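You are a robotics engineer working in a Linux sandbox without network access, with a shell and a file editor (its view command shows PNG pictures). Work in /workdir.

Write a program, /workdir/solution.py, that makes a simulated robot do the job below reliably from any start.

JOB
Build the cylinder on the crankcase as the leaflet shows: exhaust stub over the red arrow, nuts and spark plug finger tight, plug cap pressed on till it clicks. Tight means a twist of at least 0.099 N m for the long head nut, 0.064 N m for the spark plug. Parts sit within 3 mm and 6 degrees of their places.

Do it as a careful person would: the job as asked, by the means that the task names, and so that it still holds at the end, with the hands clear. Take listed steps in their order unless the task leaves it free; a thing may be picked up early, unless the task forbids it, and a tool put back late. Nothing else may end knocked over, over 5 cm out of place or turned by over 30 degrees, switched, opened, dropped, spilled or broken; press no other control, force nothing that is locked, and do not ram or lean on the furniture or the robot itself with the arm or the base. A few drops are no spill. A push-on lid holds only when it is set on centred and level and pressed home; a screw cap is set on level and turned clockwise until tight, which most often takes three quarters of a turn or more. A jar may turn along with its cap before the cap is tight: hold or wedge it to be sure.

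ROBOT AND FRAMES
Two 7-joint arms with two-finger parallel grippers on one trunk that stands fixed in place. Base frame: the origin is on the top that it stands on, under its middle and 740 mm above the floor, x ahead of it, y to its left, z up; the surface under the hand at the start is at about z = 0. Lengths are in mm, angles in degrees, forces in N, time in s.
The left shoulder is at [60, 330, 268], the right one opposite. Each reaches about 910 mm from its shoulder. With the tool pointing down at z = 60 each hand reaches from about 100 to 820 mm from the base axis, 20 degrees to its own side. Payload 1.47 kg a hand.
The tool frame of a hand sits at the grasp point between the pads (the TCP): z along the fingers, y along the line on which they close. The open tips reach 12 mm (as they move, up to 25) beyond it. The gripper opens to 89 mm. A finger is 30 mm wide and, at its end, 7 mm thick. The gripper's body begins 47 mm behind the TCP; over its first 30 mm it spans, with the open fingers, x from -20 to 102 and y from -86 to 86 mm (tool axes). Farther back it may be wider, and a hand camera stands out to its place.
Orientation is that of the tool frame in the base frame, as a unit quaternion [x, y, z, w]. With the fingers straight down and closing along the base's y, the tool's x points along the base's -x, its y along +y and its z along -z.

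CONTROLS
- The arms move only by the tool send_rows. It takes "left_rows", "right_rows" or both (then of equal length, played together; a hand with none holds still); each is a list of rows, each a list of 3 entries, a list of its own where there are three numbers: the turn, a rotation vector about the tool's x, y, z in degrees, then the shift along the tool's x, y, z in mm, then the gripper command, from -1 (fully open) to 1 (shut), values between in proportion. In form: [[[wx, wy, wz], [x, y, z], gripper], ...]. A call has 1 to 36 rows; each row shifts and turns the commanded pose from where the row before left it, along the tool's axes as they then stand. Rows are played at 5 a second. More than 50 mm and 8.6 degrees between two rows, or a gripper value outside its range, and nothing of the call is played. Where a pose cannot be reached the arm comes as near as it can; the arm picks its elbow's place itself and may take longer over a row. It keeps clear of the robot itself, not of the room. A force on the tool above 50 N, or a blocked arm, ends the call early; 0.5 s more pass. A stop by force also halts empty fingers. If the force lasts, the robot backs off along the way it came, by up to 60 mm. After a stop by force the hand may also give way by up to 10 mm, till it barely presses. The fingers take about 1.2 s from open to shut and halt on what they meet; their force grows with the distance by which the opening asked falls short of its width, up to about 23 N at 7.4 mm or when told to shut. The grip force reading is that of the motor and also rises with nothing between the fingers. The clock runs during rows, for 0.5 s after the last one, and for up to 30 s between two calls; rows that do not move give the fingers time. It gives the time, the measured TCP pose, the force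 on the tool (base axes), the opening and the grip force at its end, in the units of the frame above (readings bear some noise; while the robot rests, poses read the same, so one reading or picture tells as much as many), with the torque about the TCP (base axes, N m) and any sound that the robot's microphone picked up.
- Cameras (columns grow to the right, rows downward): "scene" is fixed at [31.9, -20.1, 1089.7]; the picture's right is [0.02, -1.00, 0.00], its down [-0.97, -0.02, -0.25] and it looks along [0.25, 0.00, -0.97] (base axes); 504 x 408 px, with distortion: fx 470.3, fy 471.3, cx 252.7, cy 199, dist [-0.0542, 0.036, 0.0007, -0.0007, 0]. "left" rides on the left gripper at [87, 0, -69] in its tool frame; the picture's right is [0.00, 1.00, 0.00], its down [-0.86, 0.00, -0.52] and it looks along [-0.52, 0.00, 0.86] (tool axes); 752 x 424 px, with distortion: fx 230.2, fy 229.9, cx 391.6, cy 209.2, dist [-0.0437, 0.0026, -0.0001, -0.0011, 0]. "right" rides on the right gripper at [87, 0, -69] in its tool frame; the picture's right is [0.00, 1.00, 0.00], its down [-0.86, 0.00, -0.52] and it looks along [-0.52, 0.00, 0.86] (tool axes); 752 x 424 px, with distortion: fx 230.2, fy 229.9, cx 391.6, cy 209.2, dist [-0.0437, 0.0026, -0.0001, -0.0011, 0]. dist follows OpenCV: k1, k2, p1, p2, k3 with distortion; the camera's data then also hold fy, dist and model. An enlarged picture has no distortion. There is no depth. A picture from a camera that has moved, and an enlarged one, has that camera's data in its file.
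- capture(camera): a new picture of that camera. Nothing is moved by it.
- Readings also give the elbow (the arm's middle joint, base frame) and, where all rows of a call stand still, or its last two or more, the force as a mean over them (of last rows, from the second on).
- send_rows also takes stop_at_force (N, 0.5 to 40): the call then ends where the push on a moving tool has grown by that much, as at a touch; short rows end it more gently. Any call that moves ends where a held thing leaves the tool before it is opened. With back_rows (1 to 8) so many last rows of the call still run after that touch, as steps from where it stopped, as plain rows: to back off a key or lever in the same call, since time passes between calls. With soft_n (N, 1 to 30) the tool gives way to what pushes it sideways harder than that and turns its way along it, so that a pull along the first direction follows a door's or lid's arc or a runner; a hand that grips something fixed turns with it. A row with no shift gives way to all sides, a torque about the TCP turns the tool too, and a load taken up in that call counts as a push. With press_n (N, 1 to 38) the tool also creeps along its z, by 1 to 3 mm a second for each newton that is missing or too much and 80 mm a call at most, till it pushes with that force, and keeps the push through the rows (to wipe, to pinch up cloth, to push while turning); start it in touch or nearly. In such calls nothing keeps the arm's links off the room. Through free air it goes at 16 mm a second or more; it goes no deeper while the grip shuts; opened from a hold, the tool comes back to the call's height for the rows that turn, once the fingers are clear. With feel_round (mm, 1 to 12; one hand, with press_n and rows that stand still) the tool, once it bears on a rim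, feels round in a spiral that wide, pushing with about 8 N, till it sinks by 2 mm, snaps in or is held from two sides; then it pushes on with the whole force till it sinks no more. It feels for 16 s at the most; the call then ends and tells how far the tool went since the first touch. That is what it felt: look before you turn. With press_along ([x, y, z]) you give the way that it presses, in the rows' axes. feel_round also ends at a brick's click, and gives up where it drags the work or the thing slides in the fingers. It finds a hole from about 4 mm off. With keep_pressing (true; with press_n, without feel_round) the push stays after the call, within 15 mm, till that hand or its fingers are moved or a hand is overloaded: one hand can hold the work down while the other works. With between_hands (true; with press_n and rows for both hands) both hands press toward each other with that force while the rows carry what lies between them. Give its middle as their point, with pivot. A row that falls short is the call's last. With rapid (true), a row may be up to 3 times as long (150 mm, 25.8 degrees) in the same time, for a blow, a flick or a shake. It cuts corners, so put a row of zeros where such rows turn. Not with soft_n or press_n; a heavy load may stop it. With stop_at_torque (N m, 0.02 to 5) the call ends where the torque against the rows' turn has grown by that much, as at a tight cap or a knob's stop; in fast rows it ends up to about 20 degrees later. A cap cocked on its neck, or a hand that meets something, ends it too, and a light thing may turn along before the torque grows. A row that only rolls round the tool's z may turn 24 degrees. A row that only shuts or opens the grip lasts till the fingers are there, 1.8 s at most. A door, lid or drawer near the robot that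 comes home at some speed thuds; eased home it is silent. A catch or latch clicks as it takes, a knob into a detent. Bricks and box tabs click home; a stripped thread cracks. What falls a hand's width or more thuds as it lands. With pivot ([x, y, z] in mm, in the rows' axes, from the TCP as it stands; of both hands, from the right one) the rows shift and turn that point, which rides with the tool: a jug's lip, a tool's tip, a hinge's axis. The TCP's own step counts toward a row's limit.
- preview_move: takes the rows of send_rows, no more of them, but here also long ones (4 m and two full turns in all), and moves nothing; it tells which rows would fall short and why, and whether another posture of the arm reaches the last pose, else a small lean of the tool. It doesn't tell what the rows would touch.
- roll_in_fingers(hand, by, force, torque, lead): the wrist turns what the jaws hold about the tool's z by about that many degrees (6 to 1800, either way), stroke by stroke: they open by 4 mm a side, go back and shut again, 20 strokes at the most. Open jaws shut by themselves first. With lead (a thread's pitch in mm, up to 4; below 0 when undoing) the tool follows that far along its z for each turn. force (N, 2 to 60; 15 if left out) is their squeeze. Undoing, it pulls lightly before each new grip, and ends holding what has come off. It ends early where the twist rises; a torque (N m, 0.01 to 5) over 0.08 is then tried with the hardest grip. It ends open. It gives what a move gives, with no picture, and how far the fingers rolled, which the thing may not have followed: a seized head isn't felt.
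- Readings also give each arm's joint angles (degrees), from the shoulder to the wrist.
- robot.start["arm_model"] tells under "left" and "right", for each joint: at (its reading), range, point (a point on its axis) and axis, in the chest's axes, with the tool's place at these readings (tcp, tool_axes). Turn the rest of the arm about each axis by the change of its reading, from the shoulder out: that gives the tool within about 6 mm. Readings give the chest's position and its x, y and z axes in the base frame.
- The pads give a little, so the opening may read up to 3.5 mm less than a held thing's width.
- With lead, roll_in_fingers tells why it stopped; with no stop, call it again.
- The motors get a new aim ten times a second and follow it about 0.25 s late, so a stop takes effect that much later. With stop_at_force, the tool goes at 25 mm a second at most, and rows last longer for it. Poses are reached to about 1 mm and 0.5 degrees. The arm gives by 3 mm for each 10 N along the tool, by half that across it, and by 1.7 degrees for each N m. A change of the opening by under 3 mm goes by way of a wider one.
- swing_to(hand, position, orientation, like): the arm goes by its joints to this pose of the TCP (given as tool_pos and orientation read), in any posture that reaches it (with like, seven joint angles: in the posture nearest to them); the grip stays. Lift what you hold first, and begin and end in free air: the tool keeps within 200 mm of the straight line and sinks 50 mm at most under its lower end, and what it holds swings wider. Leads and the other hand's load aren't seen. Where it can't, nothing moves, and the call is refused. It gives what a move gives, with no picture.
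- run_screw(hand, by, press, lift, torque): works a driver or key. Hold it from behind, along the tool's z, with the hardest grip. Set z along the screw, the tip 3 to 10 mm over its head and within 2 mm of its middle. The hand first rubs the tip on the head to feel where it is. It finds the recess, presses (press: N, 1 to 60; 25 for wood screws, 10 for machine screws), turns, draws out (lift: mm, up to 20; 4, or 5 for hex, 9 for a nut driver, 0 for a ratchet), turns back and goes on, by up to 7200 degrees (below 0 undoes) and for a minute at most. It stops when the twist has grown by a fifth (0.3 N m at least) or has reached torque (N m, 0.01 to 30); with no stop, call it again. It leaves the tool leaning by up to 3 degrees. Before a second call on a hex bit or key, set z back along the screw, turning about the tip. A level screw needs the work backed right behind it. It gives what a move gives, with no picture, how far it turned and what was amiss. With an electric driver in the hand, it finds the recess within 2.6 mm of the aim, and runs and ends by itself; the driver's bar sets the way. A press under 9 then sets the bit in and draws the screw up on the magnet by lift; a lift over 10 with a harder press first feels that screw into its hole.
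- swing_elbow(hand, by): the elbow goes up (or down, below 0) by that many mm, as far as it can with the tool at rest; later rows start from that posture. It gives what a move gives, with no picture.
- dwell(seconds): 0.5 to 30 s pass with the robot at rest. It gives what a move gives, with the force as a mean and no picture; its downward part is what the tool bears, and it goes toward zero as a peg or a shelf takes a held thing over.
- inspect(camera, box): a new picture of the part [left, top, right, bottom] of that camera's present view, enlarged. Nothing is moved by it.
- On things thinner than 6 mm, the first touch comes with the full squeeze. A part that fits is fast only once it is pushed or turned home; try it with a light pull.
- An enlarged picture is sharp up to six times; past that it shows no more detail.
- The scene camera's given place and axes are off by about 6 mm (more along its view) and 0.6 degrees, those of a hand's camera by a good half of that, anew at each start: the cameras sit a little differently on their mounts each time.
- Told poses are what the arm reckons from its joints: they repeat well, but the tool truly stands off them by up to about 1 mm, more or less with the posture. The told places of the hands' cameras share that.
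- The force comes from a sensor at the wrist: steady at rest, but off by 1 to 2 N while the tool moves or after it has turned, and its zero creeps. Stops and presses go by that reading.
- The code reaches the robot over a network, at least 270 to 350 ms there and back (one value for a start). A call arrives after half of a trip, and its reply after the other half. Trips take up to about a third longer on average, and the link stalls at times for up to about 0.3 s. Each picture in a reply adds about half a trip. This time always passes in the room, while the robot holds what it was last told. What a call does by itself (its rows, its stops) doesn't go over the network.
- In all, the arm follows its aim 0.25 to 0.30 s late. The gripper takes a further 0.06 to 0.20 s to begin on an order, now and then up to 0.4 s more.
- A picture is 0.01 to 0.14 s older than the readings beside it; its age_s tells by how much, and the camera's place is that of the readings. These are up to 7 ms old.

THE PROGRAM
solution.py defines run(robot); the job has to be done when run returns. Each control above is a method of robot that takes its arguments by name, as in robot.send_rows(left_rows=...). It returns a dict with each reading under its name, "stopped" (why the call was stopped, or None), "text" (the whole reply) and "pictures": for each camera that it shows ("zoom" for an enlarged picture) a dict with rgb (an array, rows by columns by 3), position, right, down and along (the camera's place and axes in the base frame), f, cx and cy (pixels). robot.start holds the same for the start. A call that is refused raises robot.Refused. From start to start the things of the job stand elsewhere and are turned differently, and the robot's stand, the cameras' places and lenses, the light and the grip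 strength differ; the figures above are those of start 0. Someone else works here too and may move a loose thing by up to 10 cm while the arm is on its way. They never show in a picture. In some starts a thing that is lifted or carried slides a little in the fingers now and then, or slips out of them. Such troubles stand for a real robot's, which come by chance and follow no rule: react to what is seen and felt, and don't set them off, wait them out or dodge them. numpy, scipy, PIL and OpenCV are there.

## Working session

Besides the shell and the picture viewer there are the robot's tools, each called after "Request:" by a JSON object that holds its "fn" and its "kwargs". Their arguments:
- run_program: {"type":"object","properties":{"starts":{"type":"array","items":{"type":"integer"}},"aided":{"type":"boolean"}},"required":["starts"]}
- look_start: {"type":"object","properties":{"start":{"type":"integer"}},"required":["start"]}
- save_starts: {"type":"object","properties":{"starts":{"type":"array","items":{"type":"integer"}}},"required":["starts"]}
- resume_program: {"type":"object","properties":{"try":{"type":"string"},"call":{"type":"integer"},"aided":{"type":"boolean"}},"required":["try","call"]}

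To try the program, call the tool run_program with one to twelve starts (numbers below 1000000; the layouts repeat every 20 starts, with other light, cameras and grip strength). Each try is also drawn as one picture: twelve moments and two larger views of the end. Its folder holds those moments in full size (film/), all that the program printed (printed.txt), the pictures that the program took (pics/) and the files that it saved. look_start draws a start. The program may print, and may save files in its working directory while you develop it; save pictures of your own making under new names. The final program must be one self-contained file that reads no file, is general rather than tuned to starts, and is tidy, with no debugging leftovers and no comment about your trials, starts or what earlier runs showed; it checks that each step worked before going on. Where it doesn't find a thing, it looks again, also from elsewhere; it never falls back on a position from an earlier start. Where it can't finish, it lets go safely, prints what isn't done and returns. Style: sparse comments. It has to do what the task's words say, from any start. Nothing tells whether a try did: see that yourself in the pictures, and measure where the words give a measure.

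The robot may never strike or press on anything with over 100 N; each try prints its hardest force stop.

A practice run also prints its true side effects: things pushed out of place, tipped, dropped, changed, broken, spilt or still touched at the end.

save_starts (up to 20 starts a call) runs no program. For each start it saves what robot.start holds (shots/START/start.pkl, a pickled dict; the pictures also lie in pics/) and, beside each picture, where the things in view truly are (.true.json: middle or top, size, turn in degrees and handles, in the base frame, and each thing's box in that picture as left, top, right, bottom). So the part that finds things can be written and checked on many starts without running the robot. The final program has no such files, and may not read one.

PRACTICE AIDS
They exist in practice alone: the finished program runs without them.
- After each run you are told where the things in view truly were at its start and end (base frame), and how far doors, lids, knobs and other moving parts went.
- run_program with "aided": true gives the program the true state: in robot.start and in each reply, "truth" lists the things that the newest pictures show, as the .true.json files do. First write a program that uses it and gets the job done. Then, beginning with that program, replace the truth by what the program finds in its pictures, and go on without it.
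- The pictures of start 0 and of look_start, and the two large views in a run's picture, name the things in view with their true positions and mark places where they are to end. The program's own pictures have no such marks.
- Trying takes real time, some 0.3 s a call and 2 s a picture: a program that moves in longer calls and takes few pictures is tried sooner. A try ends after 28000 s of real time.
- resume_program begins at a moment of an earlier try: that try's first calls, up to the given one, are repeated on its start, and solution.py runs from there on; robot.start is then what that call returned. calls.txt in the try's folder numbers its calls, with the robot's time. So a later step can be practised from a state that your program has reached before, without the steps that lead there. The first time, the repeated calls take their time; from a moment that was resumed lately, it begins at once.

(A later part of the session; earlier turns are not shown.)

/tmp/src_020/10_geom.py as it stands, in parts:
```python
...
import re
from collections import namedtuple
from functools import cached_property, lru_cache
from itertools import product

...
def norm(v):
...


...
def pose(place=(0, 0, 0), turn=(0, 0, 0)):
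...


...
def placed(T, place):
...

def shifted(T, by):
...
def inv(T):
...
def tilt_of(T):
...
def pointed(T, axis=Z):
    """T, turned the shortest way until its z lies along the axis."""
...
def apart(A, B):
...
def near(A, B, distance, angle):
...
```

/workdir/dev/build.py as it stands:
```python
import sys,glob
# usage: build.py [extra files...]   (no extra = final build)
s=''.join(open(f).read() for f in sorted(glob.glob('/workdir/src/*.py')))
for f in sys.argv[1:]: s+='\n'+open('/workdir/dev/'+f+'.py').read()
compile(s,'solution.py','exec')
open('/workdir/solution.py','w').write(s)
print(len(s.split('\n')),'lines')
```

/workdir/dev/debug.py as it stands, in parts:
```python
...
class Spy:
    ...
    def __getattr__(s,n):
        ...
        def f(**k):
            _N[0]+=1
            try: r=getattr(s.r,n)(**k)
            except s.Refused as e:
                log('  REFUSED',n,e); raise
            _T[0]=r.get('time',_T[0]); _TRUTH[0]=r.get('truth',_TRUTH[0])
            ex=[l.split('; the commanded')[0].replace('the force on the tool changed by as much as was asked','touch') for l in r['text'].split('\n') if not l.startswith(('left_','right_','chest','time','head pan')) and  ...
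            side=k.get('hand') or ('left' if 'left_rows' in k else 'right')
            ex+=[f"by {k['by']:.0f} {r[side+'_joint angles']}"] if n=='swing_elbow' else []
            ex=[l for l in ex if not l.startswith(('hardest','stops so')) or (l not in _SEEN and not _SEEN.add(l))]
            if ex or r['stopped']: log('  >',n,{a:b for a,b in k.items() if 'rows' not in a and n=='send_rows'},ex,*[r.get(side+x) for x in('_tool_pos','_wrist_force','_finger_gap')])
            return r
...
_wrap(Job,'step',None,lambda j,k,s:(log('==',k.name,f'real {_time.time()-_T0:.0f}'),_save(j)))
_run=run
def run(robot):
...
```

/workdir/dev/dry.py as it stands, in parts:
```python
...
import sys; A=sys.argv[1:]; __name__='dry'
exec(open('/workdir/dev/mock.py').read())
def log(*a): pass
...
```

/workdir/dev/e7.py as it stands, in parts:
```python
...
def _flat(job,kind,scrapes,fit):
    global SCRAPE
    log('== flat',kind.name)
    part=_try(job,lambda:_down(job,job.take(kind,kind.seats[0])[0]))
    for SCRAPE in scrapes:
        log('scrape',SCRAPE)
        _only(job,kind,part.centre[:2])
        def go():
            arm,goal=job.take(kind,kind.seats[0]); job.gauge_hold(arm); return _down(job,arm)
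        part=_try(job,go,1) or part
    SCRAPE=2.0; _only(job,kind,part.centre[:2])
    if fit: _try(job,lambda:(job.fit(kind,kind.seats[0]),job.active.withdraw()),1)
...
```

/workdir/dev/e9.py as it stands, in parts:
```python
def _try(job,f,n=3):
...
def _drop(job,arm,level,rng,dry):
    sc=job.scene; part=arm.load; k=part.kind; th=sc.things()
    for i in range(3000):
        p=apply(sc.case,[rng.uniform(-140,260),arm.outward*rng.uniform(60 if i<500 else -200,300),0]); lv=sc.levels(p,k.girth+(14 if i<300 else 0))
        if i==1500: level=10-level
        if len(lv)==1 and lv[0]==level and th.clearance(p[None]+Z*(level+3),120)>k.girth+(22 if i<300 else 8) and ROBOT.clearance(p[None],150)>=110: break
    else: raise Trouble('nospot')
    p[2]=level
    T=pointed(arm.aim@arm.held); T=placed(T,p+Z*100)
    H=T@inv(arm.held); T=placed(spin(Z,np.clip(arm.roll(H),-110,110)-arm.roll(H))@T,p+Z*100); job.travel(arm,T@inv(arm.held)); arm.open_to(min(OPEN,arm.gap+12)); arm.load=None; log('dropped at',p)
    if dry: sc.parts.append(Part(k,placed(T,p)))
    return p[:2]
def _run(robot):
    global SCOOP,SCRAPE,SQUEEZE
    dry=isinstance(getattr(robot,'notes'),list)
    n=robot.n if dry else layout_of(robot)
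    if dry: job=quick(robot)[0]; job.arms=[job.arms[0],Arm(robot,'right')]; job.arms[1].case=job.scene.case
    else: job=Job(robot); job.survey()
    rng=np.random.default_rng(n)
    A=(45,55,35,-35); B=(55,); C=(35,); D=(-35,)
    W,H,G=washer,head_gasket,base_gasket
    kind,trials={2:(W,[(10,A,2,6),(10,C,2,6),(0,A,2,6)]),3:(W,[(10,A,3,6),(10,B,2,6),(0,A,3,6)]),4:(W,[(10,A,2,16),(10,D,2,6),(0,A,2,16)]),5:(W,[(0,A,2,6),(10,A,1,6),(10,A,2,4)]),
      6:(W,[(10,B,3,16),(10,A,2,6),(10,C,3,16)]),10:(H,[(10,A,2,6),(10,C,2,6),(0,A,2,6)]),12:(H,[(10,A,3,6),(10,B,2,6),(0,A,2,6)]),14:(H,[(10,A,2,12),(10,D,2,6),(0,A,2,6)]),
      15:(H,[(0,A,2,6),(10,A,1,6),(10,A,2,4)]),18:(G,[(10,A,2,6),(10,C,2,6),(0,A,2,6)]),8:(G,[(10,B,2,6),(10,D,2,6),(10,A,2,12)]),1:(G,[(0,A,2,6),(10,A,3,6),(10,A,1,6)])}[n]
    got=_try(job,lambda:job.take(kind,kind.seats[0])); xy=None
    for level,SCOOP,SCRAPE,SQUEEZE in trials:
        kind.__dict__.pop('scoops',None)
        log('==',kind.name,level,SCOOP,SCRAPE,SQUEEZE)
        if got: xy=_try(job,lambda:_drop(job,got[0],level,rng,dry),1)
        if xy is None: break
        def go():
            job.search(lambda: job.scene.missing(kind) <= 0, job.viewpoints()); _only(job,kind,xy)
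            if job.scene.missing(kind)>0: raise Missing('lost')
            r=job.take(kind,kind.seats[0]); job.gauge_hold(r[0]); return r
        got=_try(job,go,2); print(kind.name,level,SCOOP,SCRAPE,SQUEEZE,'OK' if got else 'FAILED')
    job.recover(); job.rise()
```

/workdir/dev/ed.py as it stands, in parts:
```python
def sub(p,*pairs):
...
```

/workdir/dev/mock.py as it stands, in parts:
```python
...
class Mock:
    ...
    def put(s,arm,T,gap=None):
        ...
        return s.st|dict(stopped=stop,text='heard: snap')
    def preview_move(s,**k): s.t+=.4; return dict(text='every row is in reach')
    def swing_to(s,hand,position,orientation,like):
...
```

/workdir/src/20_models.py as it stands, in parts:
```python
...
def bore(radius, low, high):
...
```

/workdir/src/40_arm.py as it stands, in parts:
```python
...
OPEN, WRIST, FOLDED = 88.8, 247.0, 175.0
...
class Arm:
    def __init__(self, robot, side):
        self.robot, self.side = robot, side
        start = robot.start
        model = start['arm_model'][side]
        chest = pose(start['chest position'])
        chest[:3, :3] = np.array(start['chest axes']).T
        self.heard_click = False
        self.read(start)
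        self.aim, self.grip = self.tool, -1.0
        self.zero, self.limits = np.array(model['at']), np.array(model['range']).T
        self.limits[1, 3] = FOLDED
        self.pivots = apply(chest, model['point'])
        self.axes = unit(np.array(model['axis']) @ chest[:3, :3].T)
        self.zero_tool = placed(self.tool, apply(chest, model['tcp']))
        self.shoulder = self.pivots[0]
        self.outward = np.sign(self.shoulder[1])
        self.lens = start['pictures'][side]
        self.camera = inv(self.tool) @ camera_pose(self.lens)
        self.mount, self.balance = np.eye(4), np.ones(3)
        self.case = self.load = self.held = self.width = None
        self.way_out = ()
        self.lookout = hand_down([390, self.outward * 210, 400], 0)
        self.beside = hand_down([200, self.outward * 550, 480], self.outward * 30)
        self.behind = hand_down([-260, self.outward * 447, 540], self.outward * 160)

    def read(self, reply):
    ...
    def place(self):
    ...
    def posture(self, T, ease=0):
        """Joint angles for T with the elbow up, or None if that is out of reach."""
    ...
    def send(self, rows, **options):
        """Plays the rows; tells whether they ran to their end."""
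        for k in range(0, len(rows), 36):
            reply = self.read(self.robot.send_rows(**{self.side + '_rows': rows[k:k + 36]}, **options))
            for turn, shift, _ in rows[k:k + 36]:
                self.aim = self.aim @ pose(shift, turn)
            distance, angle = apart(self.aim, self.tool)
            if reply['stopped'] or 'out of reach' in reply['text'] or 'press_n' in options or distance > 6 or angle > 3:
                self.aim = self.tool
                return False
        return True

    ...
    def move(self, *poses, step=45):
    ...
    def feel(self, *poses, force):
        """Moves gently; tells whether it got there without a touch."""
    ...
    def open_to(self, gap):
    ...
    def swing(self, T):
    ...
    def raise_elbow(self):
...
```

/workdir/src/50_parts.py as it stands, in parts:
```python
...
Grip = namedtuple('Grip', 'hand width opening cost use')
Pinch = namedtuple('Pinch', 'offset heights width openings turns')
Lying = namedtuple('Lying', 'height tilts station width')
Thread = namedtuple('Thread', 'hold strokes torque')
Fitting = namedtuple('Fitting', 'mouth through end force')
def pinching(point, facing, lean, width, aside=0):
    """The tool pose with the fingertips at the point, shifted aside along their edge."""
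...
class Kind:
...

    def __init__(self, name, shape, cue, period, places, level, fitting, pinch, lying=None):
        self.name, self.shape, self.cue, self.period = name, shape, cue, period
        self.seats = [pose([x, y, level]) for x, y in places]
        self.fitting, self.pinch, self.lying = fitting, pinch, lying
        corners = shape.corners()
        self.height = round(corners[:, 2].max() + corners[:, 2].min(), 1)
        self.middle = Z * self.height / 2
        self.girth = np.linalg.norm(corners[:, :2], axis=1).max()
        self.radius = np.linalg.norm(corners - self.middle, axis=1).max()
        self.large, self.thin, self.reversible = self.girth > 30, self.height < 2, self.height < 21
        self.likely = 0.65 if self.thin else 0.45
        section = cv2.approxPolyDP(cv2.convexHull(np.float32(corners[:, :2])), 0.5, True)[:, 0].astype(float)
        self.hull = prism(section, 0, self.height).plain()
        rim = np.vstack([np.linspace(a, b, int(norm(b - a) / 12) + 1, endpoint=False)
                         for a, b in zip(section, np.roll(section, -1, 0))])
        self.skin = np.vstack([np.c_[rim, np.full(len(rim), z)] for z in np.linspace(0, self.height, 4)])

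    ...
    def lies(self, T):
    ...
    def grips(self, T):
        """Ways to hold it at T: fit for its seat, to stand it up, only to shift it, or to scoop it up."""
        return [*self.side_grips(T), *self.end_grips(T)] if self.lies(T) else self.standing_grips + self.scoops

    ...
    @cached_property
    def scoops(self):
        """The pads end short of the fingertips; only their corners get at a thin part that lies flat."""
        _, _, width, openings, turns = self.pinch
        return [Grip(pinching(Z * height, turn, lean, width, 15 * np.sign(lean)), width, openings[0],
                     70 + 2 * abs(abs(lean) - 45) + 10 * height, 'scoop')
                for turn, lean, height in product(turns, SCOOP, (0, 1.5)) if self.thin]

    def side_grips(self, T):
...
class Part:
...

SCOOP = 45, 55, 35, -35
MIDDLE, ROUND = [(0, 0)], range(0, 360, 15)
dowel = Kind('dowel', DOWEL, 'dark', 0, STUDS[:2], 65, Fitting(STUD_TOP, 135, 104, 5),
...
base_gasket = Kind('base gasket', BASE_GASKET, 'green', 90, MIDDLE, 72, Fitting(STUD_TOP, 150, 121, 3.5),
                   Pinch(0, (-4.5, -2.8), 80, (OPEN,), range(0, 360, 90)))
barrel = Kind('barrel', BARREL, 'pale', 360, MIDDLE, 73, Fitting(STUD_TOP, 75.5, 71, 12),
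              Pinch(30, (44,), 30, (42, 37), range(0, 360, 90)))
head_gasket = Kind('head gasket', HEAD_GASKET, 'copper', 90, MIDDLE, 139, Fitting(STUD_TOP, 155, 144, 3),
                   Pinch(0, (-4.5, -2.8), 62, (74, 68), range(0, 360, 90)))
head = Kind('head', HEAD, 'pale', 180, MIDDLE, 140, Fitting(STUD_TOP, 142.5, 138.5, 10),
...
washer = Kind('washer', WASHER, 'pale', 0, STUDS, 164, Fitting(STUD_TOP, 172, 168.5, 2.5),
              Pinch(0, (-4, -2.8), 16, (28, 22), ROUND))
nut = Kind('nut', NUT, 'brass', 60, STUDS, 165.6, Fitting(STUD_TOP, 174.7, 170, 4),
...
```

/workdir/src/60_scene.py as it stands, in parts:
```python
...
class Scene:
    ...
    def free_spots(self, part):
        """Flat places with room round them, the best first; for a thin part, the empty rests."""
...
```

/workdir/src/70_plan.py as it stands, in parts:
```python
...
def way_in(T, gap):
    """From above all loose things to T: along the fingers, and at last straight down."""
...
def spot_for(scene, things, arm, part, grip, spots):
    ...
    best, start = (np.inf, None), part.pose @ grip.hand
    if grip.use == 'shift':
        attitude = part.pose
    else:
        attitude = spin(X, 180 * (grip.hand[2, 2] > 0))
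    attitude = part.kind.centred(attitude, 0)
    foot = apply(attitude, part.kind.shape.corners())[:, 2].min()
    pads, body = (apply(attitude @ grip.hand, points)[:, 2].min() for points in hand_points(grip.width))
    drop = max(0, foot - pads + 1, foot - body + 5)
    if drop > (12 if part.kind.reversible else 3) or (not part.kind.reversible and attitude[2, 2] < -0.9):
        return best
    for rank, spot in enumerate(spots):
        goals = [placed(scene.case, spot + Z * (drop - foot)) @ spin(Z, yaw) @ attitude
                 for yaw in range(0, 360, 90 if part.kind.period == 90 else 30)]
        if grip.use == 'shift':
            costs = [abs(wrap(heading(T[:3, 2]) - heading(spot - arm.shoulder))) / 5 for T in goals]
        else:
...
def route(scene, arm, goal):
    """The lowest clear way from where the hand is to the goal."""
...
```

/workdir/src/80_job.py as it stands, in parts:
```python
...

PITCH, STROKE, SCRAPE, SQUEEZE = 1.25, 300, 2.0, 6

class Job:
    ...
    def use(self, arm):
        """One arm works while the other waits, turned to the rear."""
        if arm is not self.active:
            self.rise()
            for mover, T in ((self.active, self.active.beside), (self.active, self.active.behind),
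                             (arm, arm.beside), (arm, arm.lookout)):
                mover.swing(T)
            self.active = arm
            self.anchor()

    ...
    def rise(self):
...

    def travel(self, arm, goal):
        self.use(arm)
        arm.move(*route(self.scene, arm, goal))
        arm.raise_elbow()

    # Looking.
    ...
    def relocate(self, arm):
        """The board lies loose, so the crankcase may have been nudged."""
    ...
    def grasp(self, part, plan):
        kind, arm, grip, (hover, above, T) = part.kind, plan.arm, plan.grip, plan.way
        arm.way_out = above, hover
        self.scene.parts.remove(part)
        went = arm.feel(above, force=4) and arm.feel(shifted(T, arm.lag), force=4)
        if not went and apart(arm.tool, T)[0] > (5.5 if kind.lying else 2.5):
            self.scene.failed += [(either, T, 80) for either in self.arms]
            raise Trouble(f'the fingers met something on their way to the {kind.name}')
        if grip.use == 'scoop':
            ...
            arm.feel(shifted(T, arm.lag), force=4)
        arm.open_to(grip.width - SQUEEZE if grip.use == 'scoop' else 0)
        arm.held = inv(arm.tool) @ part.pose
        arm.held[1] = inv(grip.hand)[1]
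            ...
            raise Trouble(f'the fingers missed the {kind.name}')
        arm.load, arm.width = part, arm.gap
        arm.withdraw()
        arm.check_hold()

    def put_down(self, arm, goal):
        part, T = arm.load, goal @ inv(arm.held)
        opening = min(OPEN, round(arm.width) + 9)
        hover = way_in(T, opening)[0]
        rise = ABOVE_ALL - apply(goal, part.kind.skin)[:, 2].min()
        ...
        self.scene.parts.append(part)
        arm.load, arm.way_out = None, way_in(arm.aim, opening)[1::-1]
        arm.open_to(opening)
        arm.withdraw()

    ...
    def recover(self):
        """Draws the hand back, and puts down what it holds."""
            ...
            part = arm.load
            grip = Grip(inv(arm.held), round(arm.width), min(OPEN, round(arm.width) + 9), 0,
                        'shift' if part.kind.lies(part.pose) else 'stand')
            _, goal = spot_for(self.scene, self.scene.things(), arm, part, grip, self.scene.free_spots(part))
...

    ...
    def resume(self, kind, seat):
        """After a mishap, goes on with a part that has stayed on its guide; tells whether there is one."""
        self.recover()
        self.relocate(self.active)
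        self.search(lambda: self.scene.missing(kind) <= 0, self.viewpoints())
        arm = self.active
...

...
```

```bash
cd /workdir
head -12 src/10_geom.py; cat > /tmp/e.py <<'E'
exec(open('dev/ed.py').read())
sub('10',"from collections import namedtuple\n","from collections import namedtuple\nfrom contextlib import suppress\n")
sub('40',"""            distance, angle = apart(self.aim, self.tool)
            if reply['stopped'] or 'out of reach' in reply['text'] or 'press_n' in options or distance > 6 or angle > 3:
""","""            ended = reply['stopped'] or 'out of reach' in reply['text'] or 'press_n' in options
            if not ended and not near(self.aim, self.tool, 3, 2):
                self.read(self.robot.dwell(seconds=0.7))
            if ended or not near(self.aim, self.tool, 6, 3):
""","self.case = self.load = self.held = self.width = None","self.case = self.load = self.held = self.width = self.release = None")
sub('50',"Thread = namedtuple","Scoop = namedtuple('Scoop', 'width opening asked leans')\nThread = namedtuple",
"fitting, pinch, lying=None):","fitting, pinch, lying=None, scoop=None):",
"self.fitting, self.pinch, self.lying = fitting, pinch, lying","self.fitting, self.pinch, self.lying, self.scoop = fitting, pinch, lying, scoop",
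"SCOOP = 45, 55, 35, -35\n","",
"Pinch(0, (-4.5, -2.8), 80, (OPEN,), range(0, 360, 90)))","Pinch(0, (-4.5, -2.8), 80, (OPEN,), SQUARE), scoop=Scoop(37, 24, 37, (25, -25)))",
"Pinch(0, (-4.5, -2.8), 62, (74, 68), range(0, 360, 90)))","Pinch(0, (-4.5, -2.8), 62, (74, 68), SQUARE), scoop=Scoop(33, 20, 33, (25, -25)))",
"(42, 37), range(0, 360, 90))","(42, 37), SQUARE)",
"MIDDLE, ROUND = [(0, 0)], range(0, 360, 15)","MIDDLE, SQUARE, ROUND = [(0, 0)], range(0, 360, 90), range(0, 360, 15)",
"16, (28, 22), ROUND))","16, (28, 22), ROUND), scoop=Scoop(16, 28, 10, (35, 45, -35)))",
"else self.standing_grips + self.scoops","else self.standing_grips + self.scoops")
put('50','scoops','''    def scoops(self):
        """Only the corners of the fingers get at a thin part that lies flat; they spread in a gasket's bore."""
        width, opening, _, leans = self.scoop or Scoop(0, 0, 0, ())
        return [Grip(pinching(Z * height, turn, lean, width, 15 * np.sign(lean)), width, opening,
                     70 + 15 * leans.index(lean) + 10 * height, 'scoop')
                for turn, lean, height in product(ROUND, leans, (0, 1.5))]
''')
sub('70',"drop = max(0, foot - pads + 1, foot - body + 5)","drop = 1 if part.kind.thin else max(0, foot - pads + 1, foot - body + 5)")
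sub('80',"arm.open_to(grip.width - SQUEEZE if grip.use == 'scoop' else 0)","arm.open_to(kind.scoop.asked if grip.use == 'scoop' else 0)",
"PITCH, STROKE, SCRAPE, SQUEEZE = 1.25, 300, 2.0, 6","PITCH, STROKE, SCRAPE = 1.25, 300, 1.5",
"        arm.load, arm.width = part, arm.gap\n","        arm.load, arm.width = part, arm.gap\n        arm.release = min(OPEN, round(arm.gap) + 9 * np.sign(grip.opening - grip.width))\n",
"        opening = min(OPEN, round(arm.width) + 9)\n        hover = way_in(T, opening)[0]","        hover = way_in(T, arm.release)[0]",
"way_in(arm.aim, opening)[1::-1]\n        arm.open_to(opening)","way_in(arm.aim, arm.release)[1::-1]\n        arm.open_to(arm.release)",
"""            grip = Grip(inv(arm.held), round(arm.width), min(OPEN, round(arm.width) + 9), 0,
                        'shift' if part.kind.lies(part.pose) else 'stand')""","""            grip = Grip(inv(arm.held), round(arm.width), arm.release, 0, 'shift' if part.kind.lies(part.pose) else 'stand')""",
"""        arm.move(*route(self.scene, arm, goal))
        arm.raise_elbow()
""","""        way = route(self.scene, arm, goal)
        leaning = min(tilt_of(arm.aim), tilt_of(goal)) < 150
        for stage in np.array_split(way, 1 + leaning * len(way) // 8):
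            arm.move(*stage)
            arm.raise_elbow()
""",
"""    def travel(self""",'''    def regroup(self):
        """Brings the arm back to its usual posture."""
        arm = self.active
        with suppress(Trouble):
            self.rise()
        arm.feel(shifted(arm.aim, Z * max(0, 330 - arm.place[2])), force=15)
        arm.swing(arm.lookout)

    def travel(self''',
"""                self.rise()
                self.active.swing(self.active.lookout)
""","                self.regroup()\n",
"        self.recover()\n        self.relocate(self.active)","        self.recover()\n        self.regroup()\n        self.relocate(self.active)")
E
python3 /tmp/e.py; grep -n -B2 -A8 "def scoops" src/50_parts.py; python3 - <<'E'
s=open('/workdir/dev/e9.py').read()
a=s.index("    A=(45,55"); b=s.index("    got=_try(job,lambda:job.take")
s=s[:a]+"""    W,H,G=washer,head_gasket,base_gasket
    kind,trials={2:(W,[(10,(35,),1.5,10),(10,(27,),1.5,10),(0,(20,),1.5,10),(0,(35,),1.5,10)]),3:(W,[(10,(27,),1.5,10),(10,(35,),1.5,10),(0,(27,),2.5,10),(0,(35,),2.5,8)]),4:(W,[(10,(35,),1.5,10),(10,(20,),1.5,10),(0,(27,),1.5,10),(0,(-27,),1.5,10)]),
      5:(W,[(17,(35,),1.5,10),(17,(35,),1.5,10),(17,(35,),1.5,10)]),6:(W,[(17,(35,),1.5,10),(17,(35,),1.5,10),(10,(35,),1.5,10)]),
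      10:(H,[(10,(25,),1.5,33),(10,(-25,),1.5,33),(0,(25,),1.5,35)]),12:(H,[(10,(25,),1.5,33),(10,(25,),1.5,31),(0,(15,),1.5,31)]),14:(H,[(10,(-25,),1.5,33),(10,(25,),1.5,33),(0,(25,),1.5,37)]),
      15:(H,[(0,(25,),1.5,33),(10,(15,),1.5,33),(10,(25,),2.5,33)]),18:(G,[(0,(25,),1.5,37),(0,(-25,),1.5,37),(0,(25,),1.5,40)]),8:(G,[(0,(25,),1.5,37),(0,(25,),1.5,35),(0,(15,),1.5,37)]),1:(G,[(0,(-25,),1.5,37),(0,(25,),1.5,37),(0,(25,),1.5,39)])}[n]
"""+s[b:]
s=s.replace("global SCOOP,SCRAPE,SQUEEZE","global SCRAPE").replace("kind.__dict__.pop('scoops',None)","kind.__dict__.pop('scoops',None); kind.scoop=kind.scoop._replace(leans=SCOOP,asked=SQUEEZE,width=16 if kind is W else SQUEEZE)")
s=s.replace("    for i in range(3000):","""    if level==17:
        p=min(sc.free_spots(part),key=lambda q:norm(q-arm.place))+[0,rng.choice([-1,1])*rng.uniform(4.5,7),0]; T=placed(pointed(arm.aim@arm.held),p+Z*60)
        job.travel(arm,T@inv(arm.held)); up=arm.aim; arm.feel(shifted(up,-52*Z),force=3); arm.open_to(34); arm.load=None; arm.move(up); log('dropped at',p)
        if dry: sc.parts.append(Part(k,placed(T,p)))
        return p[:2]
    for i in range(3000):""")
s=s.replace("rng.uniform(-140,260)","rng.uniform(-140,270)").replace("-200,300)","-200,380)")
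open('/workdir/dev/e9.py','w').write(s)
d=open('/workdir/dev/debug.py').read()
d=d.replace("_run=run","""_snd=Arm.send
def _send(a,rows,**o):
    T=a.aim
    for w,d,_ in rows: T=T@pose(d,w)
    r=_snd(a,rows,**o)
    if not r and not a.reply['stopped'] and 'press_n' not in o: log('  SHORT',T,'at',a.tool,a.joints,[l[:90] for l in a.reply['text'].split('\\n') if 'joints allow' in l or 'of its own' in l])
    return r
Arm.send=_send
_run=run""",1).replace("            ex+=[f\"by","            ex+=['settle'] if n=='dwell' else []\n            ex+=[f\"by",1)
open('/workdir/dev/debug.py','w').write(d)
m=open('/workdir/dev/mock.py').read()
m=m.replace("    def preview_move","    def dwell(s,**k): return s.st|dict(stopped=None,text='')\n    def preview_move",1)
open('/workdir/dev/mock.py','w').write(m)
E
(timeout 500 python3 -u dev/dry.py e9 2 4 10 14 18 8 2>&1 | grep -v OK | tail -40 ) & (timeout 500 python3 -u dev/dry.py e9 3 5 6 12 15 1  2>&1 | grep -v OK| tail -40); wait
```

```text
"""Builds the cylinder on the crankcase with two arms and their hand cameras."""
import re
from collections import namedtuple
from functools import cached_property, lru_cache
from itertools import product

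import cv2
import numpy as np
from scipy.optimize import least_squares
from scipy.spatial.transform import Rotation

X, Y, Z = np.eye(3)
81-
82-    @cached_property
83:    def scoops(self):
84-        """Only the corners of the fingers get at a thin part that lies flat; they spread in a gasket's bore."""
85-        width, opening, _, leans = self.scoop or Scoop(0, 0, 0, ())
86-        return [Grip(pinching(Z * height, turn, lean, width, 15 * np.sign(lean)), width, opening,
87-                     70 + 15 * leans.index(lean) + 10 * height, 'scoop')
88-                for turn, lean, height in product(ROUND, leans, (0, 1.5))]
89-
90-    def side_grips(self, T):
91-        width, station = self.lying.width, self.lying.station - self.height / 2
2 ok 233 []
4 ok 237 []
10 ok 172 []
14 ok 167 []
18 ok 204 []
8 ok 206 []
3 ok 244 []
5 ok 184 []
6 ok 183 []
12 ok 163 []
15 ok 168 []
1 ok 207 []
```

```bash
cd /workdir && python3 dev/build.py debug xbase e9
```

```text
2008 lines
```

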